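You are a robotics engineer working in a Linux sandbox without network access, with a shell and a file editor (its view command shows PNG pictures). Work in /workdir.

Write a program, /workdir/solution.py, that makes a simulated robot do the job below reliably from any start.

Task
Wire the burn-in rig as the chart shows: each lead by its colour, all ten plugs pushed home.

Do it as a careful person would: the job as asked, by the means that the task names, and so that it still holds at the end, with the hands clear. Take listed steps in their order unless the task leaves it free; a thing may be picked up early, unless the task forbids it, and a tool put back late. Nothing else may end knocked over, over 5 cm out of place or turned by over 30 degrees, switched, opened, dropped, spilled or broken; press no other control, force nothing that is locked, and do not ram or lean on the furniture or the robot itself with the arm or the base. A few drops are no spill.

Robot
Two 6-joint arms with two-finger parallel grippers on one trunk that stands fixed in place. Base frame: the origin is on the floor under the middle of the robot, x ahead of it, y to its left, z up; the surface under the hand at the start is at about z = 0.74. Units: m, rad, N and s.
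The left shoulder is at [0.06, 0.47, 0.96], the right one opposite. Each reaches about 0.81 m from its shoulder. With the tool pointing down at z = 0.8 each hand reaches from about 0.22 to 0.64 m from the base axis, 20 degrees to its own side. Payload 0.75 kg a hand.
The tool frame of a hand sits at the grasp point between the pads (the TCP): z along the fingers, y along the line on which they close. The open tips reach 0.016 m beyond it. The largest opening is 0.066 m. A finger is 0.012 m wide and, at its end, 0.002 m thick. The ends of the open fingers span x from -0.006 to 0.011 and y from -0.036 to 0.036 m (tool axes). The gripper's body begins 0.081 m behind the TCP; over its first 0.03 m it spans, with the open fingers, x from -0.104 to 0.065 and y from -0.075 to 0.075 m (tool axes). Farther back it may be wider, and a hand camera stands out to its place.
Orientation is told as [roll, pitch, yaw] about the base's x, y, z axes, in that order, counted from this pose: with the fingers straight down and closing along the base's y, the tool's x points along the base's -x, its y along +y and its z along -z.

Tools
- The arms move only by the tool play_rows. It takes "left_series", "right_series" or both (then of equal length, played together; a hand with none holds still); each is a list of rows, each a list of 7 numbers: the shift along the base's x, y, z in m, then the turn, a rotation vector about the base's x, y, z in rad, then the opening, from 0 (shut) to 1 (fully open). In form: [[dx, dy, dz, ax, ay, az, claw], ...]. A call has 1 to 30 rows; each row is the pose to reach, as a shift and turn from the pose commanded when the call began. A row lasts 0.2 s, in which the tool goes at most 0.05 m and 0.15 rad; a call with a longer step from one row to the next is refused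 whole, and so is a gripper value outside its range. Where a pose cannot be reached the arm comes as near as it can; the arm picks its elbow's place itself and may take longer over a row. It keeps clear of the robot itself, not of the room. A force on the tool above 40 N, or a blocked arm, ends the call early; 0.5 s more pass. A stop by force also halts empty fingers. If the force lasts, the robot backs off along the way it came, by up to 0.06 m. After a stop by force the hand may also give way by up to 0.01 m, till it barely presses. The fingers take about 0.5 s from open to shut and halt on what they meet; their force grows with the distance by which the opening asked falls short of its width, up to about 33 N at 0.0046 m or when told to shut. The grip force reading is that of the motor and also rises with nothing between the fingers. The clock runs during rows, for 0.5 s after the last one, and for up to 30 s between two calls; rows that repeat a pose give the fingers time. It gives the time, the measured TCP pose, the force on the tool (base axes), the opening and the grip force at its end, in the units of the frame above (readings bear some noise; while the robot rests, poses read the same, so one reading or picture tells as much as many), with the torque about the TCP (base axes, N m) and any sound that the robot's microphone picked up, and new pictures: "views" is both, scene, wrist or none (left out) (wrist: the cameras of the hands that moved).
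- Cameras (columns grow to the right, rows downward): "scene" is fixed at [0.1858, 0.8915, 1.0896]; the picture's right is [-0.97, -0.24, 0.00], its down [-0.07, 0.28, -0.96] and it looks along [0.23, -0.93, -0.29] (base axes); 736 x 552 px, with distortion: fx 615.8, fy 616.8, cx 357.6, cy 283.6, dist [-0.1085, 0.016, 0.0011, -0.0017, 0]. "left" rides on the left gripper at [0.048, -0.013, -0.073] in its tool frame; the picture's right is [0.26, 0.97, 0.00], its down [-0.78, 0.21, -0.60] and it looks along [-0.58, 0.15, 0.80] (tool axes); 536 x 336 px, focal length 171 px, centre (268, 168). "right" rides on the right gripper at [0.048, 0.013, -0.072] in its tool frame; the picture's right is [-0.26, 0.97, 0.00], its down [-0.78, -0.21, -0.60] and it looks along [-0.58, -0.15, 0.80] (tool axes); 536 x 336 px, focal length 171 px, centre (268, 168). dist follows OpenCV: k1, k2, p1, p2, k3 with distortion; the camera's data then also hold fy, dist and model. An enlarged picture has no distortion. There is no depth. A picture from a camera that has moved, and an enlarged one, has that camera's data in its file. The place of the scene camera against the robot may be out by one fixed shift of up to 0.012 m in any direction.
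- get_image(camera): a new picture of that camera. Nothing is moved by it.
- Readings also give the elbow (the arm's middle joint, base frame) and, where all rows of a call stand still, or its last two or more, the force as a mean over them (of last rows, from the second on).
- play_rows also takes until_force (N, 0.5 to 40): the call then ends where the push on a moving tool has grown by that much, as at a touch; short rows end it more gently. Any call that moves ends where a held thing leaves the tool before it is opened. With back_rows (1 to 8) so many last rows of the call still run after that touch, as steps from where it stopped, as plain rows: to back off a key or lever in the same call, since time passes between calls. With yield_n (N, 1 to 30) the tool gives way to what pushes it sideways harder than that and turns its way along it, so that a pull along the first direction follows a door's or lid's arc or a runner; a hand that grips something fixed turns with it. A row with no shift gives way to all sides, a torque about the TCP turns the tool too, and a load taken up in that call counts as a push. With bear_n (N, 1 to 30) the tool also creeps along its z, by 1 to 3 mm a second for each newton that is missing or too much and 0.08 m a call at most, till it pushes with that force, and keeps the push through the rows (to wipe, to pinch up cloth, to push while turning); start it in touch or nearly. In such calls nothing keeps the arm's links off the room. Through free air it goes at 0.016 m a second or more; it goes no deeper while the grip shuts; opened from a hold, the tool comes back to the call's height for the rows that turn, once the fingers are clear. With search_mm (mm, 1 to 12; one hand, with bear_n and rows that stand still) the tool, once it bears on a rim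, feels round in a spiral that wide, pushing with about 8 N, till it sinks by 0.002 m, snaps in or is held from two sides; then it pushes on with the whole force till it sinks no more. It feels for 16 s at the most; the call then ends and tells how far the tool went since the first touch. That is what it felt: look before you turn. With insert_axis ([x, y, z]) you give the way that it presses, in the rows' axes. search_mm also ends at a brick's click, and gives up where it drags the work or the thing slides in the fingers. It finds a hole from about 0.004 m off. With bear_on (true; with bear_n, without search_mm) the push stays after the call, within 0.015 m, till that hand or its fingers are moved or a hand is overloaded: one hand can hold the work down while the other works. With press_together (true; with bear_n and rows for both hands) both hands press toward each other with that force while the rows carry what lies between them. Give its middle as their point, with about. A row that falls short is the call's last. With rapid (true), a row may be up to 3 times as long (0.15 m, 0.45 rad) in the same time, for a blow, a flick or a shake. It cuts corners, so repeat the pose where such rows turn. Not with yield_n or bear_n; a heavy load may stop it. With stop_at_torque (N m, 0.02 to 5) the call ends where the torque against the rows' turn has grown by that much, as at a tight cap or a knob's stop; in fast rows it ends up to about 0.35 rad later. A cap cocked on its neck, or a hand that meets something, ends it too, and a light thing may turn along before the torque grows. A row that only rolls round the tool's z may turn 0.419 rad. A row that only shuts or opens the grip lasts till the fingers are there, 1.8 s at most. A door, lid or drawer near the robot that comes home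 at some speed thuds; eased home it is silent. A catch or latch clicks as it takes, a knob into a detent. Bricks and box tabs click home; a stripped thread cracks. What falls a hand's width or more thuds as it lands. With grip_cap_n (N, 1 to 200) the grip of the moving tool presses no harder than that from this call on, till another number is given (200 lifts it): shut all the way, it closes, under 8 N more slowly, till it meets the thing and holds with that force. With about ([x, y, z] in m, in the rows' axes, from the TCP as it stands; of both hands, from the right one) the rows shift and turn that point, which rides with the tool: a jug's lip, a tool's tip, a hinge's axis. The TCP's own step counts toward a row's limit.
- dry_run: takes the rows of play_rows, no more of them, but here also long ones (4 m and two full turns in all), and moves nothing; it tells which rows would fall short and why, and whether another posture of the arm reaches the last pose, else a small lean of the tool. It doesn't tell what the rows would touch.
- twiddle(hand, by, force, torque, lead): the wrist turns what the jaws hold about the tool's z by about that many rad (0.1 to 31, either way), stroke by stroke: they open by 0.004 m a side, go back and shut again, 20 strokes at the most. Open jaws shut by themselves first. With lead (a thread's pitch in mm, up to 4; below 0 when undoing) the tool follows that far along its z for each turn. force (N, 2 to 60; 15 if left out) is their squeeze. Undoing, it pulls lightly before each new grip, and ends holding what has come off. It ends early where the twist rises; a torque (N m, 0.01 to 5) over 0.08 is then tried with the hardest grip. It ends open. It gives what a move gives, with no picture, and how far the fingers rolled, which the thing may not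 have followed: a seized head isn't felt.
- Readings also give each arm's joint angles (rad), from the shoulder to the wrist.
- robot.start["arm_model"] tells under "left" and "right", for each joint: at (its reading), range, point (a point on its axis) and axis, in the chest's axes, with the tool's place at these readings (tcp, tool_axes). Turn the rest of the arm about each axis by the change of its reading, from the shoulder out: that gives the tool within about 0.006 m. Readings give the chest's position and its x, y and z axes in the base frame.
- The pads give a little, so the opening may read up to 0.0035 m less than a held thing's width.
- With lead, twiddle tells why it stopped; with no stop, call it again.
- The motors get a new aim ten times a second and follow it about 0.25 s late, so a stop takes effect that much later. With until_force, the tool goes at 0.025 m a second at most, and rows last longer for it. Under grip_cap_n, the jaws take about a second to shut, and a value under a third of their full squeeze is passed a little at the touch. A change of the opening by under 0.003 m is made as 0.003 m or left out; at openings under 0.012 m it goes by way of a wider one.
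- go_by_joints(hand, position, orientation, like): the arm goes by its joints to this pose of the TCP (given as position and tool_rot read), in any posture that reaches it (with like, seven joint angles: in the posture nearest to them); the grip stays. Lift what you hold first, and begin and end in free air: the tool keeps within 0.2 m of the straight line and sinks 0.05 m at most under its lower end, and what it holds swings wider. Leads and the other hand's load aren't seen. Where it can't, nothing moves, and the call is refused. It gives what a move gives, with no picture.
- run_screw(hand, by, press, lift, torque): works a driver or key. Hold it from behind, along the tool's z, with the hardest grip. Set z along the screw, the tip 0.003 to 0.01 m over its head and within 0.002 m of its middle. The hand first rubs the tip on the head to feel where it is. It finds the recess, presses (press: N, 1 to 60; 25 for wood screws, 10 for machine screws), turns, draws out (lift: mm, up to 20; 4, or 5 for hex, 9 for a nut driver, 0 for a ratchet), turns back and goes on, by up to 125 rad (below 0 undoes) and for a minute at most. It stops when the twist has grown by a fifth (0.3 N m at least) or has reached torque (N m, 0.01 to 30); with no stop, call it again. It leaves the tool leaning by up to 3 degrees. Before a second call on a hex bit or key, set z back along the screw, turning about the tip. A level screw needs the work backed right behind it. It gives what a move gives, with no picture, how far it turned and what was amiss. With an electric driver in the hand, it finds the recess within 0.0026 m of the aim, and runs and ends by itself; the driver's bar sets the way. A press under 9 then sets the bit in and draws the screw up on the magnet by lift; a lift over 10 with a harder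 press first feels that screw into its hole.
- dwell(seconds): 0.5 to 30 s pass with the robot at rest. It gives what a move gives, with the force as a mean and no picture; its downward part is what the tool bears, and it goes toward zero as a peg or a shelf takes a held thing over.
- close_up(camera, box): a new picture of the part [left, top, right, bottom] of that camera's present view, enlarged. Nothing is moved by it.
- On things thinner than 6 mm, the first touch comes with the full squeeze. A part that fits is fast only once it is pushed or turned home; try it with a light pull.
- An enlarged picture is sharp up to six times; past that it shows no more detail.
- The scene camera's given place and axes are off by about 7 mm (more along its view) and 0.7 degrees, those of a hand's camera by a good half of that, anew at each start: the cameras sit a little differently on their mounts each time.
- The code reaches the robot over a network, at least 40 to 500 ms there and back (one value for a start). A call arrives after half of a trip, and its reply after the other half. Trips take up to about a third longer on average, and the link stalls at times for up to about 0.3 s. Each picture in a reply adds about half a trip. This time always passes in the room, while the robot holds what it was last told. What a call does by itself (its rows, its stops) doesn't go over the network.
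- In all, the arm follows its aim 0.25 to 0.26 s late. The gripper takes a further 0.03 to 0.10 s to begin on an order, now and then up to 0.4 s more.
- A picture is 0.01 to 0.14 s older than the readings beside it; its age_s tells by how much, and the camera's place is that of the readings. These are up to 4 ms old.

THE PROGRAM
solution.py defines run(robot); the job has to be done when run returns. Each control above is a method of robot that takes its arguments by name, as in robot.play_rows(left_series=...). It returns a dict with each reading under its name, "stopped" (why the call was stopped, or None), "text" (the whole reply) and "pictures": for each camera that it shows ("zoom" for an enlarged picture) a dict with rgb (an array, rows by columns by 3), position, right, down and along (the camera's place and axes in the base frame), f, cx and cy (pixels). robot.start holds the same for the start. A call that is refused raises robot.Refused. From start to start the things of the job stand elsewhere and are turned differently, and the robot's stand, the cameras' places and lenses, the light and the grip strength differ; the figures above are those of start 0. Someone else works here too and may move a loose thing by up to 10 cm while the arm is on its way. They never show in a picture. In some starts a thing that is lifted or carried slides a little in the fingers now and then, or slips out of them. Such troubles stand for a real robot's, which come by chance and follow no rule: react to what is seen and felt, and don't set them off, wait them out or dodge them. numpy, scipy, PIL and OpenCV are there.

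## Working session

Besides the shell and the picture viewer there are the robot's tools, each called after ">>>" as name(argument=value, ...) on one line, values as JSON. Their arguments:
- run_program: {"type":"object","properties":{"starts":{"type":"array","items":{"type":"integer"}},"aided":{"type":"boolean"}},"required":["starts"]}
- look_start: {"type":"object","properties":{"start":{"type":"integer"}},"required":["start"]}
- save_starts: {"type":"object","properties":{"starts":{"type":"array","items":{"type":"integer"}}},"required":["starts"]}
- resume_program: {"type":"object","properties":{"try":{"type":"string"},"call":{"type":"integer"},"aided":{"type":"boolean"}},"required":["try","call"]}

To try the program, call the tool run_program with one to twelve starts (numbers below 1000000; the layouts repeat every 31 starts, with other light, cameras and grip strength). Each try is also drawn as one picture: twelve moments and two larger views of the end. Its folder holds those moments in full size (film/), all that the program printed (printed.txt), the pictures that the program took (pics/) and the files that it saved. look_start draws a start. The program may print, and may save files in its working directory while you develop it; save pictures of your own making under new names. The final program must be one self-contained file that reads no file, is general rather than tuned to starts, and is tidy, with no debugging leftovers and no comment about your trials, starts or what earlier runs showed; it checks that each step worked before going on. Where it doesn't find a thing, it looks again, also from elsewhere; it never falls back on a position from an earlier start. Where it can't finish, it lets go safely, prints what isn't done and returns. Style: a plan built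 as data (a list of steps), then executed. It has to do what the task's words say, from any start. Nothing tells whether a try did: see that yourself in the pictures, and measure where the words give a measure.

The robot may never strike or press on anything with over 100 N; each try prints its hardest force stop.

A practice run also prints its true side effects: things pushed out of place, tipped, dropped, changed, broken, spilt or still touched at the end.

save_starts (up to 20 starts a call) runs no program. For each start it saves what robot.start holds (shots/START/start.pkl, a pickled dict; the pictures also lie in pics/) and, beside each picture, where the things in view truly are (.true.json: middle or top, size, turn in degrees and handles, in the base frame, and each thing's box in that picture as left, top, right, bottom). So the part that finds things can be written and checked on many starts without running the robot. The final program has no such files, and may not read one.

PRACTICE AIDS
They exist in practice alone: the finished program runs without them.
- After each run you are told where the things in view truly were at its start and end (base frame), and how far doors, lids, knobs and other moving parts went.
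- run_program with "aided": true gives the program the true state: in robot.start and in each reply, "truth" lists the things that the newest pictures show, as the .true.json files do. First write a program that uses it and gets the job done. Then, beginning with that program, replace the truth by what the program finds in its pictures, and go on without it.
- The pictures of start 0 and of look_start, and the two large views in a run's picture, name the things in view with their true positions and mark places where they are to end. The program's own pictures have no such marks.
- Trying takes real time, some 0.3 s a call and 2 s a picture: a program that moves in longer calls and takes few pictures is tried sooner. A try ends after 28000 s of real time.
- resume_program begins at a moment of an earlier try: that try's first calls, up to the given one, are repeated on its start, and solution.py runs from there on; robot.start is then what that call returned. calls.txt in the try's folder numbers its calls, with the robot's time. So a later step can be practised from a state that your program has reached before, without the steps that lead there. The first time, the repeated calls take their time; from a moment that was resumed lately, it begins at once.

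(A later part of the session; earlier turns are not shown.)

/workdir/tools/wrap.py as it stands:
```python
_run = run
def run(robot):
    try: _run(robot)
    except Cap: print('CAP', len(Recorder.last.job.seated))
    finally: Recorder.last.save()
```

```bash
cd /workdir; ls; wc -l src/*.py; cat dev.sh; cat tools/build.py; cat tools/rec.py | head -80
```

```text
cache
dev.sh
pics
runs
shots
solution.py
src
start0
tools
v
   182 src/a_base.py
   205 src/b_rig.py
   269 src/c_arm.py
    61 src/d_hand.py
   147 src/e_plug.py
   152 src/f_find.py
    81 src/fb_chart.py
   262 src/g_plan.py
   476 src/h_job.py
    59 src/z_run.py
  1894 total
cd /workdir && python tools/build.py solution.py src/[a-y]*.py tools/rec.py src/z_run.py tools/wrap.py && python -c "import solution"
import sys,re,glob
# usage: build.py out file...
out=sys.argv[1]; parts=[]
for f in sys.argv[2:]:
    t=open(f).read(); t=re.sub(r'^from [a-z]{1,2}_\w+ import \*\n','',t,flags=re.M); parts.append(t.strip('\n'))
open(out,'w').write('\n\n\n'.join(parts)+'\n')
import pickle
np.set_printoptions(precision=1, suppress=True, linewidth=250)
CAP = 1500
class Cap(Exception): pass
class Recorder:
    def __init__(s, robot):
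        global trace
        Recorder.last = s
        s.robot, s.log, s.Refused, s.lines, s.job, s.time, s.pics = robot, [], robot.Refused, [], None, 0, 0
        s.start = robot.start; s.keep('start', {}, robot.start); trace = s.note
    def keep(s, name, kw, o):
        o = dict(o); s.time = o.get('time', s.time)
        if o.get('pictures'):
            o['pictures'] = {k: dict(v, rgb=cv2.imencode('.png', np.asarray(v['rgb']), [cv2.IMWRITE_PNG_COMPRESSION, 1])[1]) for k, v in o['pictures'].items()}
            if s.job and 'camera' in kw and kw['camera'] != 'scene':
                a = s.job.arms[kw['camera'] == 'right']; o['state'] = dict(camera=a.camera, seat=a.seat, tool=a.tool, gap=a.gap, table=a.table, base=a.base)
        s.log.append((name, kw, o))
        if o.get('pictures'): s.pics = len(s.log) - 1
        if o.get('stopped') and 'search_mm' not in kw and not ('until_force' in kw and 'as was asked;' in o['stopped']): s.note('STOP', o['stopped'])
        if o.get('heard') and 'search_mm' not in kw: s.note('HEARD', o['heard'])
        if 'out of reach' in o.get('text', ''): s.note('REACH', [l for l in o['text'].split('\n') if 'out of reach' in l])
    def note(s, *a):
        def f(v):
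            if isinstance(v, (float, np.floating)): return '%.2f' % v
            if isinstance(v, (tuple, list)): return '(' + ' '.join(map(f, v)) + ')'
            return ' '.join(str(v).split())
        s.lines.append('%4.0f #%d ' % (s.time, s.pics) + ' '.join(map(f, a)))
    def __getattr__(s, name):
        def call(**kw):
            if s.time > CAP: raise Cap()
            o = getattr(s.robot, name)(**kw); s.keep(name, kw, o); return o
        return call
    def save(s):
        pickle.dump(s.log, open('log.pkl', 'wb')); open('trace.txt', 'w').write('\n'.join(s.lines) + '\n')
```

```bash
cd /workdir; cat src/g_plan.py
```

```text
from fb_chart import *
# ---------------------------------------------------------------- choosing grips and places

TOE, HEEL = FINGER_OUTLINE[1:3] * [MM, 0, MM]
STAND_FRONT, STAND_TOP, SHOULDER_RADIUS = 0.175, 0.843, 0.108
SEATED = np.array([-2.0, 0, 1.0]) * MM
# How far the finger tips reach past a plug's axis: for a firm hold, and to stay above cords that lie beside it.
DEEP, SHALLOW = 8.5 * MM, 1.5 * MM
STEEPEST = 0.75
# How much wider than a plug the fingers open, and what each choice costs.
MARGINS = ((12 * MM, 0), (7 * MM, 1.5))


def seated_frame(socket):
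    return pose(socket_place(socket) + SEATED)


def corners(low, high, counts=(2, 2, 2)):
    return np.stack(np.meshgrid(*map(np.linspace, low, high, counts)), -1).reshape(-1, 3)


GRIPPER_BODY = corners([-0.104, -0.075, -0.14], [0.065, 0.075, -0.081], (5, 5, 3))
CAMERA_BODY = corners([-0.015] * 3, [0.015] * 3)


def hand_points(arm, gap):
    """Points on the fingers, and on the gripper's body and the camera, in the tool's frame."""
    heights = np.array([0, 8, 16, 26, 36, 46, 58, 72]) * MM
    front, rear, _, outer = finger_bounds(heights)
    fingers = [np.c_[x, side * (gap / 2 + np.minimum(outer, 27.5 * MM)), 16.5 * MM - heights]
               for x in (front, (front + rear) / 2, rear) for side in (1, 0, -1)]
    return np.concatenate(fingers), np.r_[GRIPPER_BODY, arm.seat[:3, 3] + CAMERA_BODY]


def clearance(arm, tool, gap, sockets):
    """How far the hand is from the table, the boxes, the plugs in these sockets, and the robot's own stand."""
    fingers, body = hand_points(arm, gap)
    points = carry(tool, np.r_[fingers, body])
    boxes = [([0, RIG_ENDS[0], -1], [0.2, RIG_ENDS[1], RIG_TOP + 2 * MM])]
    boxes += [(socket_place(name) - [0.045, 0.01, 0.006], socket_place(name) + [0, 0.01, 0.007]) for name in sockets]
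    distances = [np.maximum(low - points, points - high).max(1) for low, high in boxes]
    x, y, z = carry(inverse(arm.base), points).T
    from_shoulder = np.hypot(x - arm.points[1, 0], abs(y) - abs(arm.points[1, 1]))
    distances += [np.maximum(x - STAND_FRONT, z - STAND_TOP), np.maximum(from_shoulder - SHOULDER_RADIUS, abs(z - 0.9) - 0.1)]
    return min(np.min(distances), 10 * (points[len(fingers):, 2].min() - 7 * MM))


def at_ease(arm, tool, bend=0.22):
    """Whether the arm reaches the pose with its wrist bent by at least so much, and with room in its other joints."""
    joints = arm.joints_for(tool, slack=bend / 2)
    return joints is not None and joints[4] > bend and abs(joints[3]) < 1.6


def turns_short(arm, start, end):
    """Whether the joints' ranges let the hand turn the short way round between two poses that it reaches."""
    change = arm.joints_for(end, exact=False) - arm.joints_for(start, exact=False)
    return abs(arm.axes[0, 2] * change[0] + arm.sign * change[5]) < math.pi + 0.2


def upward(tool):
    """The steepest way up between the fingers."""
    return unit(Z - tool[:3, 1] * tool[2, 1])


def tips_above(tool, gap, floor):
    """The pose, drawn up as far as keeps the finger tips from lying much beyond the floor."""
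    tips = carry(tool, [tip + side * (gap / 2 + 2 * MM) * Y for tip in (TOE, HEEL) for side in (1, -1)])
    lowest = floor + 3 * MM if floor else -3 * MM
    return shifted(tool, upward(tool) * max(0, lowest - tips[:, 2].min()) / upward(tool)[2])


class Grip:
    """A way to take a plug so far behind its front: the hand leaning along it, perhaps reversed, and rolled about it."""

    def __init__(self, arm, plug, cost, width, margin, back, lean, flip=0.0, roll=0.0, reach=DEEP, direct=False):
        self.arm, self.width, self.opening, self.roll, self.reach = arm, width, width + margin, roll, reach
        self.direct, self.kind, self.posture = direct, (arm.side, back, flip, reach, direct), (arm.side, flip)
        self.info = (arm.side, 'direct' if direct else 'relay', back / MM, lean, flip, roll, margin / MM, reach / MM)  # DEV
        axes = tool_axes(flip, lean)
        toe, heel = axes @ TOE, axes @ HEEL
        deepest = plug.frame @ pose(axes=turn(roll * X)) @ pose(
            [-back, 0, -reach - min(toe[2], heel[2])] - (toe + heel) / 2 * [1, 1, 0], axes)
        self.tool = tips_above(deepest, self.opening, plug.floor)
        self.frame = inverse(plug.frame) @ self.tool
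        self.depth = reach - np.linalg.norm(self.tool[:3, 3] - deepest[:3, 3])
        self.cost = cost + 900 * max(0, min(reach, 5 * MM) - self.depth)

    def laying(self, frame):
        """The tool's pose for laying the plug down at this frame, as flat as the hand can be rolled."""
        for steepest in np.linspace(STEEPEST, 0, 4):
            unrolled = pose(axes=turn((np.clip(self.roll, -steepest, steepest) - self.roll) * X))
            tool = tips_above(frame @ unrolled @ self.frame, self.opening, 0)
            if carry(tool, GRIPPER_BODY)[:, 2].min() > 10 * MM:
                break
        return tool


def direct_grips(arms, plug):
    """The grips that can put the plug in straight away."""
    for arm, (margin, tight), back, lean in itertools.product(
            arms if abs(plug.roll) < STEEPEST else (), MARGINS, (14 * MM, 11 * MM, 19 * MM), (0.45, 0.55, 0.35, 0.62, 0.27, 0.2)):
        yield Grip(arm, plug, tight + 8 * abs(lean - 0.44) + 300 * abs(back - 14 * MM),
                   2 * plug.shape.half_width, margin, back, lean, direct=True)


def moving_grips(arms, plug):
    """The grips, on the body's sides or faces or on the sleeve, that can only move the plug to a better place."""
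    shape, edge_on = plug.shape, -math.copysign(math.pi / 2, plug.roll)
    holds = [(2 * half, back, base + slant, reach, 10 * abs(slant) + 100 * abs(back - 14 * MM) + 2 * (reach < DEEP))
             for half, base in ((shape.half_width, 0), (shape.half_height, edge_on)) for reach in (DEEP, SHALLOW)
             for back in (14 * MM, 7 * MM, 21 * MM) for slant in (0, 0.11, -0.11, 0.2, -0.2)]
    holds += [(6 * MM, back, tilt - plug.roll, DEEP, 100 * back)
              for back in (39 * MM, 50 * MM) for tilt in (0, 0.2, -0.2, 0.32, -0.32, 0.43, -0.43, 0.55, -0.55, 0.7, -0.7)]
    for arm, (margin, tight), flip, lean, (width, back, roll, reach, cost) in itertools.product(
            arms, MARGINS, (0, math.pi), (0.0, 0.2, 0.4), holds):
        tilt = abs(plug.roll + roll)
        if tilt < STEEPEST:
            left_tilted = max(0, abs(roll) - STEEPEST) * (abs(plug.roll) > STEEPEST)
            yield Grip(arm, plug, 8 + cost + tight + flip / 4 + lean + 3 * tilt + 15 * max(0, tilt - 0.35) + 22 * left_tilted,
                       width, margin, back, lean + plug.pitch * math.cos(flip) / 2, flip, roll, reach)


def cord_grips(arms, stretches, end):
    """The grips on stretches of a cord, the cheaper the nearer they are to its end."""
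    for stretch, arm, flip, lean, roll in itertools.product(stretches, arms, (0, math.pi), (0, 0.35), (0, 0.35, -0.35)):
        distance = np.linalg.norm(stretch.middle - end)
        if 0.04 < distance < 0.3:
            grip = Grip(arm, stretch, 40 * distance + lean + 4 * abs(roll), 3 * MM, 16 * MM, -MIDDLE[0], lean, flip, roll)
            grip.kind = tuple(np.round(stretch.middle / 0.04))
            yield grip


def crowding(clutter, grip):
    """How much of other leads lies where the fingers come down and close, from 0 to 1."""
    half = grip.opening / 2 + 3 * MM
    points = np.mgrid[-3 * MM:12 * MM:MM, -half:half:MM, TOE[2]:1].reshape(3, -1).T
    weights = np.where((abs(points[:, 1]) < grip.width / 2) | (grip.reach == DEEP), 1, 0.2)
    return min(1.0, sample(clutter, cells(carry(grip.tool, points))[None])[0] @ weights / 30)


def can_insert(arm, frame, gap, socket, taken, room=2.5 * MM, bend=0.22):
    """Whether a hand whose pose in the plug's frame is this one can push it into the socket."""
    tool = seated_frame(socket) @ frame
    return (clearance(arm, tool, gap, taken) > room
            and at_ease(arm, shifted(tool, 5 * MM * X), bend) and at_ease(arm, shifted(tool, -45 * MM * X), bend))


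class Errand:
    """One plug's way to its socket: chooses grips and places, and remembers those that have been tried."""

    def __init__(self, arms, colour, socket, taken):
        self.arms, self.colour, self.socket, self.taken = arms, colour, socket, taken
        self.failed_grips, self.failed_arms, self.tried_places = [], [], []

    def penalty(self, grip):
        return 4 * self.failed_grips.count(grip.kind) + 2.5 * grip.direct * self.failed_arms.count(grip.arm)

    def inserts(self, grip):
        return can_insert(grip.arm, grip.frame, grip.width + 8 * MM, self.socket, self.taken)

    def leads_home(self, grip, tool):
        return turns_short(grip.arm, tool, seated_frame(self.socket) @ grip.frame)

    def best_grip(self, choices, clutter, posture=None):
        """The cheapest of the grips that can be made, with a preference for this posture; or None."""
        rated = []
        for grip in choices:
            room = clearance(grip.arm, grip.tool, grip.opening, self.taken)
            if room > -1 * MM and grip.depth > -1.5 * MM:
                rated.append((grip.cost + self.penalty(grip) + 18 * crowding(clutter, grip)
                              + 1500 * max(0, 5 * MM - room) - 2 * (grip.posture == posture), grip))
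        for cost, grip in sorted(rated, key=lambda pair: pair[0]):
            if at_ease(grip.arm, grip.tool, 0.2) and (not grip.direct or self.inserts(grip) and self.leads_home(grip, grip.tool)):
                trace('grip', grip.info, cost, grip.depth / MM)  # DEV
                return grip
        return None

    def best_place(self, plug, grip, clutter, bend, anchor, tether):
        """A clear place where this grip can lay the plug and from which it can go into the socket, or None.

        It lies no farther than the tether from the anchor, the lead's other end.  Places are preferred that still do
        when the cord draws the plug back and round toward its root, the part of it that stays where it is.  A bend in
        the cord keeps a plug tilted, so a tilted plug is drawn out and turned against that bend.
        """
        flat = Plug(self.colour, plug_frame(PLUG_HEIGHT * Z, np.eye(3)))
        direct = [choice for choice in direct_grips(self.arms, flat) if self.inserts(choice)]
        direct = [choice for choice in direct if choice.cost < min(other.cost for other in direct) + 1.5]
        root, tilt = plug.middle - 0.2 * attitude(plug.heading + bend)[:, 0], abs(plug.roll)

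        @functools.cache
        def next_cost(x, y, heading):
            frame = plug_frame([x, y, PLUG_HEIGHT], attitude(heading))
            return next((self.penalty(choice) for choice in sorted(direct, key=self.penalty)
                         if clearance(choice.arm, frame @ choice.frame, choice.opening, self.taken) > 8 * MM
                         and at_ease(choice.arm, frame @ choice.frame) and self.leads_home(choice, frame @ choice.frame)), 12)

        def rough_cost(middle, heading):
            move, chord = np.linalg.norm(middle - plug.middle), np.linalg.norm(middle - root)
            return (60 * float(sample(crowd, cells(middle)[None, None])[0, 0]) + 10 * move + 30 * (move < 0.035)
                    + 100 * max(0, np.linalg.norm(middle - anchor) - tether) + 15 * max(0, 0.19 + 0.06 * tilt - chord)
                    + 4 * abs(middle[1] - socket_place(self.socket)[1]) + 0.6 * abs(heading)
                    + (0.8 + 3 * tilt) * abs(wrapped(heading - heading_of(middle - root) - 0.2 * tilt * bend))
                    + sum(4 * (np.linalg.norm(middle - place) < 0.06) for place in self.tried_places)
                    + sum(4 * (middle[0] > -0.13 and abs(middle[1] - socket_place(name)[1]) < 0.03) for name in self.taken))

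        crowd, best = cv2.blur(clutter, (31, 31)) + cv2.blur(clutter, (61, 61)), (math.inf, None)
        places = itertools.product(np.mgrid[-0.24:-0.055:0.015, -0.45:0.55:0.015, PLUG_HEIGHT:1].reshape(3, -1).T,
                                   np.radians(np.arange(-135, 181, 45)))
        for cost, middle, heading in sorted(((rough_cost(*place), *place) for place in places), key=lambda entry: entry[0])[:2000]:
            frame = plug_frame(middle, attitude(heading))
            tool = grip.laying(frame)
            if cost >= best[0]:
                break
            if (clearance(grip.arm, tool, grip.opening, self.taken) > 10 * MM and at_ease(grip.arm, tool, 0.2)
                    and turns_short(grip.arm, grip.tool, tool)):
                sprung = middle + unit(plug.middle - middle) * min(0.04, np.linalg.norm(plug.middle - middle) / 2)
                swung = heading + np.clip(wrapped(heading_of(middle - root) - heading), -0.9, 0.9)
                cost += sum(weight * next_cost(*np.round(place[:2] / 0.015) * 0.015, round(way / 0.2) * 0.2)
                            for weight, place, way in ((0.5, middle, heading), (0.3, middle, swung), (0.2, sprung, swung)))
                best = min(best, (cost, frame), key=lambda entry: entry[0])
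        trace('place', best[0], best[1] is not None and (carry(best[1], MIDDLE) / MM, math.degrees(heading_of(best[1][:3, 0]))))  # DEV
        return best[1]


def tugging_place(grip, end, anchor, taken):
    """Where to draw a gripped cord so that its end follows toward the middle of the table, or None."""
    held, rated = inverse(grip.frame), []
    start = carry(grip.tool @ held, MIDDLE)
    for length, way in itertools.product((0.06, 0.09, 0.12), np.radians(np.arange(0, 360, 20))):
        shift = length * attitude(way)[:, 0]
        place, tool = start + shift, shifted(grip.tool, shift)
        drawn = np.linalg.norm(place - end) - np.linalg.norm(start - end)
        stretched = np.linalg.norm(place - anchor) - np.linalg.norm(start - anchor)
        if clearance(grip.arm, tool, grip.opening, taken) > 10 * MM and at_ease(grip.arm, tool, 0.2):
            rated.append((2 * abs(place[0] + 0.11) + 2 * max(0, stretched) - min(drawn, 0.09), tool @ held))
    return min(rated, key=lambda entry: entry[0])[1] if rated else None


def wiring_order(chart, plugs):
    """The (colour, socket, plug's place) to work through, so that no plug gets buried and no lead dragged."""
    jobs = []
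    for colour, sockets in chart.items():
        sockets = sorted(sockets, key=SOCKETS.get)
        places = sorted((plug.middle for plug in plugs if plug.colour == colour), key=lambda place: place[1])
        if len(places) < len(sockets):
            nearest = min(sockets, key=lambda name: min([abs(socket_place(name)[1] - p[1]) for p in places], default=0))
            places = [places[0] if places and name == nearest else None for name in sockets]
        jobs += [(colour, socket, place) for socket, place in zip(sockets, places)]

    def cost(job):
        colour, socket, place = job
        if place is None:
            return 1000
        mouth, others = socket_place(socket), [other for other in jobs if other is not job and other[2] is not None]
        buried = sum(p[0] > -0.11 and abs(p[1] - mouth[1]) < 0.055 for _, _, p in others)
        drag = sum(max(0, np.linalg.norm(mouth - p) - np.linalg.norm(place - p)) for c, _, p in others if c == colour)
        return 10 * buried + 100 * drag - 20 * place[0]

    order = []
    while jobs:
        order.append(jobs.pop(int(np.argmin([cost(job) for job in jobs]))))
    return order
```

```bash
cd /workdir; cat src/h_job.py src/z_run.py
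```

```text
from g_plan import *
# ---------------------------------------------------------------- the job

CLEAR_HEIGHT = 0.14
CARRY_HEIGHT = 0.085
SNAG_FORCE = 24
# A plug that jams in its socket comes free when it is rocked, so all but the first pushes rock it a little.
ROCKS = 0.05 * np.array([Y, -Y, X, -X, Z, -Z])
PUSHES = [*zip((4, 8, 12, 15), np.zeros((4, 3))), *zip(np.linspace(16, 33, 18), itertools.cycle(ROCKS))]
PLUG_BOX = corners([-0.05, -0.022, -0.012], [0.02, 0.022, 0.012])


def viewpoint(arm, target, distance, heading, lean):
    """The tool's pose for which the target lies amid the part of the picture that the fingers leave clear."""
    axes = tool_axes(heading, lean)
    return pose(target - axes @ (arm.seat[:3, 3] + distance * unit(np.array([-0.16, 0, 1]))), axes)


def raised(frame, height):
    return shifted(frame, max(0, height - frame[2, 3]) * Z)


class Job:
    def __init__(self, robot):
        self.arms = [Arm(robot, side) for side in ('left', 'right')]
        self.calibration = Calibration(self.arms)
        self.busy = None
        self.chart, self.seated, self.plugs = {}, {}, []
        self.cords = {colour: np.zeros(MAP_SIZE, np.float32) for colour in TINTS}
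        self.fresh = np.zeros(MAP_SIZE, bool)

    # ------------------------------------------------------------ moving about

    def park(self, arm):
        arm.travel(arm.base @ pose([0.3, 0.45 * arm.sign, 1.0], tool_axes(0)),
                   rise=CLEAR_HEIGHT - arm.tool[2, 3] if arm is self.busy else 0)
        self.busy = None if arm is self.busy else self.busy
        return True

    def withdraw(self, arm):
        if arm.opening == 0:
            self.set_free(arm, min(FULL_GAP, arm.gap + 8 * MM))
        return self.park(arm)

    def go(self, arm, target, height=CLEAR_HEIGHT, pace=0.04):
        """Rise, go across and come down to the target, once the other arm is out of the way; a load stops at a snag."""
        if self.busy not in (None, arm):
            self.park(self.busy)
        self.busy, start = arm, arm.tool
        while height < 0.2:
            step = step_between(raised(start, height), raised(target, height))
            if all(clearance(arm, nudged(raised(start, height), part * step), max(arm.gap, arm.opening), self.seated) > 5 * MM
                   for part in np.linspace(0, 1, 12)):
                break
            height += 0.015
        guard = {'until_force': SNAG_FORCE} if arm.opening == 0 else {}
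        return arm.travel(raised(target, height), target, rise=height - start[2, 3], pace=pace, **guard)

    def lower(self, arm, target):
        """Come down between the fingers to the target or to a touch; how far above the target the tool then is."""
        up = upward(target)
        arm.settle(shifted(target, 17 * MM * up), 0.8 * MM, 6)
        for _ in range(6):
            miss = step_between(arm.tool, target)
            above = -miss[:3] @ up
            if above < 1 * MM:
                break
            depth, force = (above - 4 * MM, 12) if above > 9 * MM else (above + 1.5 * MM, 4)
            free = arm.shift(0.6 * (miss + slide(above * up)) - slide(depth * up), 5 * MM, rest=0, until_force=force)
            if not free and (arm.tool - target)[:3, 3] @ up > above - 1 * MM:
                break
        return (arm.tool - target)[:3, 3] @ up

    # ------------------------------------------------------------ knowing where the hands are

    def sight(self, arm, pictures):
        """Correct the calibration by the rig's print in these pictures."""
        pivot = arm.tool[:3, 3]
        unhidden = past_fingers(arm.seat, arm.gap, carry(inverse(arm.camera), RIG_EDGES[0]))
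        camera, information, share = sight_rig(pictures, arm.camera, pivot, self.calibration.doubt(arm, pivot), unhidden)
        trace('sight', share, step_between(arm.camera, camera, pivot) / MM)  # DEV
        if share > 0.55:
            self.calibration.add_sighting(arm, camera, information, pivot)
        return share > 0.55

    def find_camera(self, arm):
        """Measure how the camera sits on the hand, from the fingers in its picture."""
        for y in (0.25, 0.35, 0.15):
            self.go(arm, arm.base @ pose([0.33, y * arm.sign, 0.86], tool_axes(1.3 * arm.sign, -0.1)), 0)
            views = []
            for gap in (20 * MM, FULL_GAP):
                arm.grip(gap)
                views.append((arm.look(), arm.gap))
            seat, information, agreeing = find_seat(views, arm.stated_seat)
            trace('seat', agreeing, step_between(arm.stated_seat, seat) / MM)  # DEV
            if agreeing > 100:
                self.calibration.add_seat(arm, seat, loosened(information, 2))
                return True
        return False

    def find_rig(self, arm):
        """Find the rig by the source's label, then sight its print from several sides."""
        pivot, doubt = np.array([0.03, 0, RIG_TOP]), np.diag(np.array([0.004, 0.004, 0.008, 0.035, 0.035, 0.025]) ** 2)
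        for y, distance, lean in ((0.02, 0.3, 0.5), (0.1, 0.34, 0.4), (-0.06, 0.36, 0.55)):
            self.go(arm, arm.base @ viewpoint(arm, np.array([0.52, y * arm.sign, 0.8]), distance, 0, lean), 0)
            wide, in_base = arm.look(), inverse(arm.base) @ arm.camera
            rig, _ = search_rig(wide, in_base)
            pictures = [wide, arm.zoom(carry(arm.base @ rig, corners([0, -0.11, 0.03], [0.11, 0.11, RIG_TOP])))]
            camera, share = inverse(rig) @ in_base, 0.0
            for _ in range(3):
                unhidden = past_fingers(arm.seat, arm.gap, carry(inverse(camera), RIG_EDGES[0]))
                camera, information, share = sight_rig(pictures, camera, pivot, doubt, unhidden)
            trace('lock', share)  # DEV
            if share > 0.75:
                break
        else:
            return False
        if not self.calibration.sightings:
            self.calibration.place_rig(rig)
        self.calibration.add_sighting(arm, camera, loosened(information, 25), pivot)
        sighted = 0
        for y, distance, heading, lean in ((0.03, 0.17, -0.3, 0.6), (0.25, 0.16, 0.1, 0.5), (0.2, 0.2, 0.9, 0.3)):
            self.go(arm, viewpoint(arm, np.array([0, y * arm.sign, 0.045]), distance, heading * arm.sign, lean), 0)
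            sighted += self.sight(arm, [arm.look()])
        return sighted >= 2

    # ------------------------------------------------------------ looking for plugs

    def free_plugs(self, view, floor):
        """The plugs in a view that lie on this floor, leaving out those that are home."""
        eye = view.camera[:3, 3]
        return [plug for plug in find_plugs(view, list(TINTS), floor) if not any(
            np.linalg.norm(np.cross(socket_place(socket) + MIDDLE - eye, unit(plug.middle - eye))) < 0.012
            for socket, colour in self.seated.items() if colour == plug.colour)]

    def look_down(self, y, x=0.355, on_boxes=False):
        """Look at a strip of the table from above, and note the plugs and cords in it."""
        target = np.array([x, np.clip(carry(inverse(self.arms[0].base), y * Y)[1], -0.55, 0.55), TABLE])
        arm = self.busy if self.busy and abs(target[1]) < 0.06 else self.arms[int(target[1] < 0)]
        arm.opening = FULL_GAP
        self.go(arm, arm.base @ viewpoint(arm, target, 0.42, 1.57 * arm.sign, -0.16))
        picture = arm.zoom(carry(arm.base, target + np.outer([-0.2, 0.2], X) + 0.08 * on_boxes * X))
        self.sight(arm, [picture])
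        view = View(arm, picture)
        maps, seen = table_maps(view)
        for colour, strength in maps.items():
            self.cords[colour][seen] = strength[seen] > 0.6
        self.fresh |= seen
        plugs = self.free_plugs(view, 0.0) + (self.free_plugs(view, RIG_TOP) if on_boxes else [])
        for plug in plugs:
            self.plugs = [known for known in self.plugs if known.colour != plug.colour
                          or np.linalg.norm(known.middle - plug.middle) > 0.03] + [plug]
        return plugs

    def sweep(self, ys, enough, **options):
        for y in ys:
            if enough():
                break
            self.look_down(y, **options)

    def survey(self, arm):
        """Look over the arm's half of the table."""
        middle = carry(arm.base, [0.355, 0, TABLE])[1]
        self.sweep(middle + arm.sign * np.array([0.05, 0.18, 0.31, 0.44]), lambda: False)
        return True

    def find(self, colour, count):
        """Search the whole table, and then the boxes' tops, until so many free plugs of the colour are known."""
        def enough():
            return sum(plug.colour == colour for plug in self.plugs) >= count

        side = self.busy.sign if self.busy else 1
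        self.sweep(side * np.arange(0.55, -0.56, -0.11), enough, x=0.39, on_boxes=True)
        self.sweep(side * np.arange(-0.5, 0.51, 0.125), enough, x=0.3)
        return enough()

    def complete_survey(self):
        return all([self.find(colour, 2) for colour in self.chart])

    def open_work(self):
        """The (colour, socket, plug's place) of the plugs that are not yet home, in the order of work."""
        if self.seated:
            for colour, sockets in self.chart.items():
                self.plugs = [plug for plug in self.plugs if plug.colour != colour]
                self.find(colour, sum(socket not in self.seated for socket in sockets))
        return wiring_order({colour: [socket for socket in sockets if socket not in self.seated]
                             for colour, sockets in self.chart.items()}, self.plugs)

    def locate(self, colour, place):
        """The free plug of this colour that lies nearest the place where it was last seen, or None."""
        self.plugs = [plug for plug in self.plugs if plug.colour != colour]
        if place is not None:
            for shift in (0, 0.1, -0.1):
                self.look_down(place[1] + shift, on_boxes=place[2] > 0.05)
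                near = [plug for plug in self.plugs if plug.colour == colour and np.linalg.norm(plug.middle - place) < 0.15]
                if near:
                    return min(near, key=lambda plug: np.linalg.norm(plug.middle - place))
        self.find(colour, 2 - list(self.seated.values()).count(colour))
        return min((plug for plug in self.plugs if plug.colour == colour), default=None,
                   key=lambda plug: 0 if place is None else np.linalg.norm(plug.middle - place))

    def clutter(self, colour):
        return np.max([cord for other, cord in self.cords.items() if other != colour], 0)

    def measure_held(self, arm, colour, held):
        """How the plug sits in the fingers, as its frame in the tool's, or None if it isn't made out."""
        guess = arm.tool @ held
        view = View(arm, arm.zoom(carry(guess, PLUG_BOX)))
        doubt = np.diag(np.square([2 * MM, 0.7 * MM, 2 * MM, 0.05 if shape_of(colour) is FLAT else 0.001, 0.1, 0.05]))
        best = None, 0.0
        for pitch, along, up in sorted(itertools.product((0, 0.25, -0.25, 0.5, -0.5), (0, 6, -6), (0, 5, -5)),
                                       key=lambda slip: np.abs(slip) @ [24, 1, 1.2]):
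            slipped = guess @ nudged(np.eye(4), np.r_[along * MM, 0, up * MM, 0, pitch, 0], MIDDLE)
            frame, share = view.fit_plug(colour, slipped, doubt, 25)
            best = max(best, (frame, share - 0.07 * any((pitch, along, up))), key=lambda fit: fit[1])
            if best[1] > 0.77:
                break
        trace('held', best[1], best[0] is not None and step_between(np.eye(4), inverse(guess) @ best[0]) / MM)  # DEV
        return inverse(arm.tool) @ best[0] if best[1] > 0.52 else None

    def at_socket(self, colour, socket):
        """Look at a socket from above; the plug that sticks in it, or None."""
        home, across = seated_frame(socket), carry(inverse(self.arms[0].base), socket_place(socket))[1]
        arm = self.busy if self.busy and abs(across) < 0.05 else self.arms[int(across < 0)]
        arm.opening = FULL_GAP
        doubt = np.diag(np.square([2 * MM, MM, MM, 0.03, 0.06, 0.06]))
        for lean in (0.1, 0.4):
            self.go(arm, viewpoint(arm, carry(home, MIDDLE), 0.2, 0, lean), 0.12)
            view = View(arm, arm.zoom(carry(home, PLUG_BOX)))
            frame, share = max((view.fit_plug(colour, shifted(home, -out * X), doubt) for out in (0, 5 * MM)),
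                               key=lambda fit: fit[1])
            trace('at socket', socket, share, step_between(home, frame) / MM)  # DEV
            if share > 0.65 and (abs(frame[:3, 3] - home[:3, 3]) < [10 * MM, 3 * MM, 5 * MM]).all():
                return Plug(colour, frame, share)
        return None

    def check(self, colour, socket):
        """Whether the plug that snapped into this socket is still home."""
        plug = self.at_socket(colour, socket) if socket in self.seated else None
        if plug is None or plug.frame[0, 3] < SEATED[0] - 2.5 * MM:
            self.seated.pop(socket, None)
        return socket in self.seated

    # ------------------------------------------------------------ the chart

    def look_at_chart(self, arm, region):
        """Find the chart in this region, then read what an enlarged picture shows of it."""
        picture = arm.zoom(region)
        layouts = [(len(chart_labels(picture, *layout)), layout[1]) for layout in chart_layouts(picture)]
        if not layouts:
            return {}
        outline = cv2.perspectiveTransform(CHART_OUTLINE[None], max(layouts, key=lambda layout: layout[0])[1])[0]
        picture = arm.zoom(carry(arm.camera, picture.rays(outline)))
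        return max((chart_labels(picture, *layout) for layout in chart_layouts(picture)), key=len, default={})

    def read_chart(self, arm):
        """Read the chart from one place after another until two readings agree on each label, or on all but one."""
        votes = {place: collections.Counter() for place in itertools.product(TINTS, (0, 1))}
        arm.opening = FULL_GAP
        for (distance, lean), y in itertools.product(((0.5, 0.85), (0.44, 0.72), (0.5, 1.0)), (-0.03, 0.07, -0.13, 0.17, -0.23)):
            middle = np.array([0.32, y, 0.115])
            self.go(arm, viewpoint(arm, middle, distance, -0.3 * arm.sign, lean), 0)
            for place, socket in self.look_at_chart(arm, middle + corners([-0.14, -0.3, -0.15], [0.1, 0.3, 0.12])).items():
                votes[place][socket] += 1
            named = {place: socket for place, count in votes.items() for socket, times in count.most_common(1) if times > 1}
            unnamed = [socket for socket in SOCKETS if socket not in named.values()]
            trace('chart', len(named), sum(map(len, votes.values())))  # DEV
            if len(unnamed) == len(votes) - len(named) <= 1:
                self.chart = {colour: [named.get((colour, end)) or unnamed[0] for end in (0, 1)] for colour in TINTS}
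                return True
        return False

    # ------------------------------------------------------------ handling plugs

    def holds(self, arm, grip):
        return max(1 * MM, 0.7 * grip.width - 3 * MM) < arm.gap < grip.width + (1 if grip.direct else 2.5) * MM

    def let_go(self, arm, opening):
        """Open the fingers so far, and draw back until they have room to open fully."""
        arm.grip(opening)
        ways = np.outer(np.linspace(0.03, 0.12, 7), unit(upward(arm.tool) - arm.tool[:3, 2]))
        arm.shift(slide(next((way for way in ways if clearance(arm, shifted(arm.tool, way), FULL_GAP, self.seated) > 5 * MM), ways[-1])))
        self.fresh[:] = False

    def set_free(self, arm, opening):
        """Let go of what is held, close to the table unless it is at a socket."""
        if arm.gap > 1 * MM and arm.tool[0, 3] < -0.035 and arm.tool[2, 3] > 0.025:
            arm.shift(slide((0.018 - arm.tool[2, 3]) * Z), 0.01, until_force=12)
        self.let_go(arm, opening)

    def look_closely(self, plug, grip):
        """Hover over the lying plug, turned for the grip, and see it anew; None if it is no longer there."""
        arm, axes = grip.arm, grip.tool[:3, :3]
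        hover = pose(plug.middle + 0.085 * Z - 0.05 * axes[:, 2] * [1, 1, 0], axes)
        while clearance(arm, hover, FULL_GAP, self.seated) < 8 * MM and hover[2, 3] < 0.2:
            hover = shifted(hover, 0.01 * Z)
        arm.opening = FULL_GAP
        if not self.go(arm, hover):
            return None
        seen = fit_lying_plug(View(arm, arm.zoom(carry(plug.frame, PLUG_BOX * [1.5, 2, 1]))), plug, (4, 2))
        trace('close', seen.share, (seen.middle - plug.middle) / MM, seen.middle[2] / MM, seen.heading - plug.heading, seen.pitch, seen.roll)  # DEV
        return seen if seen.share > 0.72 else None

    def pick(self, grip):
        """Take the plug with this grip; whether it is held.

        A rolled hand bears on the table a little, so that its lower finger stays down as it closes.
        """
        arm, up = grip.arm, upward(grip.tool)
        arm.grip(grip.opening)
        if not self.go(arm, shifted(grip.tool, 0.022 * up), grip.tool[2, 3] + 0.06, 0.02):
            self.let_go(arm, grip.opening)
            return False
        above = self.lower(arm, grip.tool)
        trace('lowered', step_between(grip.tool, arm.tool) / MM)  # DEV
        if above < max(3 * MM, grip.depth + 2 * MM):
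            sink = min((grip.opening - grip.width) / 2 * abs(grip.tool[2, 1]) / up[2], grip.reach - grip.depth + above)
            if sink > 1.5 * MM:
                arm.shift(slide(-sink * up))
                arm.grip(grip.width + 6 * MM)
            grip.frame = grip.frame @ inverse(grip.tool) @ arm.tool
            arm.grip(0)
            trace('gripped', arm.gap / MM, sink / MM, step_between(grip.tool, arm.tool) / MM)  # DEV
            if self.holds(arm, grip):
                return True
        self.let_go(arm, grip.opening)
        return False

    def lay_down(self, grip, frame, height=CARRY_HEIGHT):
        """Lay the held plug at this frame, or else back where it was; about where it then lies, also if it slips."""
        arm = grip.arm
        for target in ([] if frame is None else [grip.laying(frame)]) + [grip.tool]:
            if self.holds(arm, grip) and self.go(arm, shifted(target, 0.022 * upward(target)), height, 0.02):
                self.lower(arm, shifted(target, 2 * MM * Z))
                break
            height = 0
        trace('laid', arm.gap / MM, step_between(target, arm.tool) / MM)  # DEV
        place = carry(arm.tool @ inverse(grip.frame), MIDDLE) * [1, 1, 0]
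        self.set_free(arm, grip.opening)
        return place

    def tug(self, errand, end):
        """Draw a lead by its cord so that the plug near this end comes out into the open; where to look for it then."""
        colour, anchor = errand.colour, self.other_end(errand.colour, end)
        if end is not None:
            self.sweep([end[1] - math.copysign(0.13, end[1] - anchor[1]), end[1]], lambda: False)
        stretches = cord_stretches(colour, self.cords[colour])
        if end is None and stretches:
            end = max((stretch.middle for stretch in stretches), key=lambda place: np.linalg.norm(place - anchor))
        grip = errand.best_grip(cord_grips(self.arms, stretches, end), self.clutter(colour))
        frame = tugging_place(grip, end, anchor, self.seated) if grip else None
        trace('TUG', len(stretches), end, grip and (grip.tool[:3, 3] / MM, grip.info), frame is not None and frame[:3, 3] / MM)  # DEV
        if frame is not None and self.pick(grip):
            end = (end + self.lay_down(grip, frame, 0.045)) / 2
            errand.failed_grips.clear()
        elif grip:
            errand.failed_grips += [grip.kind]
        return end

    def probe(self, arm, colour, held, home, tag):  # DEV
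        pivot, wide = arm.tool[:3, 3], arm.look()  # DEV
        unhidden = past_fingers(arm.seat, arm.gap, carry(inverse(arm.camera), RIG_EDGES[0]))  # DEV
        camera, _, share = sight_rig([wide], arm.camera, pivot, np.diag(np.square([0.002] * 3 + [0.02] * 3)), unhidden)  # DEV
        now = self.measure_held(arm, colour, held)  # DEV
        if now is not None: trace('PROBE', tag, share, 'flex', step_between(arm.camera, camera, pivot) / MM, 'plug', step_between(home, camera @ inverse(arm.seat) @ now) / MM)  # DEV

    def insert(self, grip, colour, socket):
        """Carry the held plug to the socket and push it home; whether it snapped in."""
        arm, home, nose = grip.arm, seated_frame(socket), shape_of(colour).nose_length
        held = inverse(grip.frame)
        ahead = unit(held[:3, 0] * [1, 0, 1])
        held = pose(held[:3, 3] * [1, 0, 1], np.c_[ahead, Y, np.cross(ahead, Y)])

        def before(distance, height=0.0):
            return shifted(home @ inverse(held), [-distance, 0, height])

        if not self.go(arm, before(0.045, 0.012), CARRY_HEIGHT, 0.025):
            return False
        for _ in range(3):
            for distance in (0.03, 0.018):
                self.sight(arm, [arm.look()])
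                held = self.measure_held(arm, colour, held) if self.holds(arm, grip) else None
                if held is None:
                    return False
                grip.frame = inverse(held)
                if not can_insert(arm, grip.frame, grip.width + 4 * MM, socket, self.seated, -1 * MM, 0.08):
                    trace('cannot', clearance(arm, home @ grip.frame, grip.width + 4 * MM, self.seated) / MM, arm.joints_for(home @ grip.frame))  # DEV
                    return False
                arm.settle(before(distance), 1.5 * MM)
            for distance in nose + np.array([6, 4, 2.5, 1.5, 0.5, -0.5, -1.5, -2.5, -3.5]) * MM:
                arm.shift(0.9 * step_between(arm.tool, before(distance)))
                trace('near', distance / MM, step_between(home, arm.tool @ held) / MM, arm.force)  # DEV
            entered = arm.tool[:3, 3]
            if arm.push(PUSHES, lambda: self.holds(arm, grip)
                        and (abs(arm.tool[:3, 3] - entered) < [14 * MM, 4 * MM, 4 * MM]).all()):
                trace('snap', step_between(home, arm.tool @ held) / MM)  # DEV
                return True
            trace('no snap', step_between(home, arm.tool @ held) / MM)  # DEV
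            self.probe(arm, colour, held, home, 'out')  # DEV
            arm.shift(slide(-0.03 * X), 0.01)
        return False

    def other_end(self, colour, place):
        """Where the lead's other plug is, for one at this place; the middle of the table if that isn't known."""
        ends = [socket_place(name) for name, seated in self.seated.items() if seated == colour]
        ends += [plug.middle for plug in self.plugs
                 if plug.colour == colour and (place is None or np.linalg.norm(plug.middle - place) > 0.03)]
        return ends[0] if ends else np.array([-0.12, 0, 0])

    def place_for(self, errand, plug, grip, looks):
        """Where to lay a plug that can't go straight into its socket, with so many fresh looks at the place."""
        anchor, bend = self.other_end(plug.colour, plug.middle), cord_bend(plug, self.cords[plug.colour])
        trace('bend', bend)  # DEV
        tether = max(0.3, np.linalg.norm(plug.middle - anchor), np.linalg.norm(socket_place(errand.socket) - anchor) + 0.06)
        for left in range(looks, -1, -1):
            frame = errand.best_place(plug, grip, self.clutter(plug.colour), bend, anchor, tether)
            if frame is None or not left or sample(np.uint8(self.fresh), cells(carry(frame, PLUG_BOX))[None]).all():
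                return frame
            self.look_down(frame[1, 3])

    def choose_grip(self, errand, plug):
        """A grip on a lying plug, made out from close by with the hand turned for it, and the plug; or None."""
        posture = None
        for _ in range(4):
            grip = errand.best_grip([*direct_grips(self.arms, plug), *moving_grips(self.arms, plug)],
                                    self.clutter(plug.colour), posture)
            if grip is None or grip.posture == posture:
                return grip, plug
            if not grip.direct:
                self.place_for(errand, plug, grip, 2 * (posture is None))
            posture, seen = grip.posture, self.look_closely(plug, grip)
            if seen is None:
                trace('NOT PICKED', False)  # DEV
                errand.failed_grips.append(grip.kind)
                break
            plug = seen
        return None, plug

    def plug_in(self, colour, socket, place):
        """Bring the plug of this colour that was last seen at the place into the socket; whether it is home."""
        errand = Errand(self.arms, colour, socket, self.seated)
        for _ in range(12):
            trace('TRY', colour, socket)  # DEV
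            near = place is not None and np.linalg.norm((place - socket_place(socket) - MIDDLE)[:2]) < 0.02
            sticking = self.at_socket(colour, socket) if near else None
            plug, grip = sticking or self.locate(colour, place), None
            if sticking:
                grip = errand.best_grip(direct_grips(self.arms, plug), np.zeros(MAP_SIZE))
            elif plug and len(errand.failed_grips) % 4 < 3:
                grip, plug = self.choose_grip(errand, plug)
            place = plug.middle if plug else None
            if grip is None:
                trace('NO GRIP', plug and (plug.middle / MM, math.degrees(plug.heading), plug.pitch, plug.roll))  # DEV
                place = place if sticking else self.tug(errand, place)
                continue
            trace('GRIP', plug.middle / MM, math.degrees(plug.heading), plug.pitch, plug.roll, grip.info)  # DEV
            spot = None if grip.direct else self.place_for(errand, plug, grip, 0)
            if not (grip.direct or spot is not None) or not self.pick(grip):
                trace('NOT PICKED', True)  # DEV
                errand.failed_grips.append(grip.kind)
                continue
            if sticking:
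                grip.arm.shift(slide(-0.03 * X), 0.01)
            if grip.direct and self.insert(grip, colour, socket):
                self.let_go(grip.arm, grip.width + 8 * MM)
                self.seated[socket] = colour
                trace('SEATED', socket)  # DEV
                return True
            if grip.direct:
                trace('INSERT FAILED', grip.arm.gap / MM)  # DEV
                errand.failed_arms.append(grip.arm)
                spot = self.place_for(errand, plug, grip, 0) if self.holds(grip.arm, grip) else None
            place = self.lay_down(grip, spot)
            errand.tried_places.append(place)
            errand.failed_grips.clear()
        return False
from h_job import *
# ---------------------------------------------------------------- the plan

Step = collections.namedtuple('Step', 'text action arguments vital')


def preparing_steps(job):
    steps = [Step(f'move the {arm.side} arm aside', job.park, (arm,), True) for arm in job.arms]
    for arm in job.arms:
        steps += [Step(f'find the {arm.side} camera on its hand', job.find_camera, (arm,), True),
                  Step(f'find the rig with the {arm.side} hand', job.find_rig, (arm,), True),
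                  Step(f'look over the {arm.side} half of the table', job.survey, (arm,), True)]
    return steps + [Step('read the chart', job.read_chart, (job.arms[1],), True),
                    Step('find all plugs', job.complete_survey, (), False)]


def wiring_steps(job):
    """Put in the plugs that are not home, then look at every socket."""
    steps = [Step(f'plug the {colour} lead into {socket}', job.plug_in, (colour, socket, place), False)
             for colour, socket, place in job.open_work()]
    colours = {socket: colour for colour, sockets in job.chart.items() for socket in sockets}
    return steps + [Step(f'see the {colours[socket]} plug home in {socket}', job.check, (colours[socket], socket), False)
                    for socket in SOCKETS]


def leaving_steps(job):
    return [Step(f'clear the {arm.side} hand', job.withdraw, (arm,), False) for arm in job.arms]


def execute(robot, steps):
    """Carry out the steps, up to the first vital one that fails; the texts of those that failed."""
    failures = []
    for step in steps:
        try:
            done = step.action(*step.arguments)
        except robot.Refused as refusal:
            print(f'Refused while trying to {step.text}: {refusal}')
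            return failures + [step.text]
        if not done:
            trace('FAILED', step.text)  # DEV
            failures.append(step.text)
            if step.vital:
                break
    return failures


def run(robot):
    robot = Recorder(robot)  # DEV
    job = Job(robot)
    robot.job = job  # DEV
    failures = execute(robot, preparing_steps(job))
    for _ in range(3 if job.chart else 0):
        failures = execute(robot, wiring_steps(job))
        if not failures:
            break
    failures += execute(robot, leaving_steps(job))
    for text in failures:
        print('Not done:', text)
    print(f'{len(job.seated)} of {len(SOCKETS)} plugs are home.')
```

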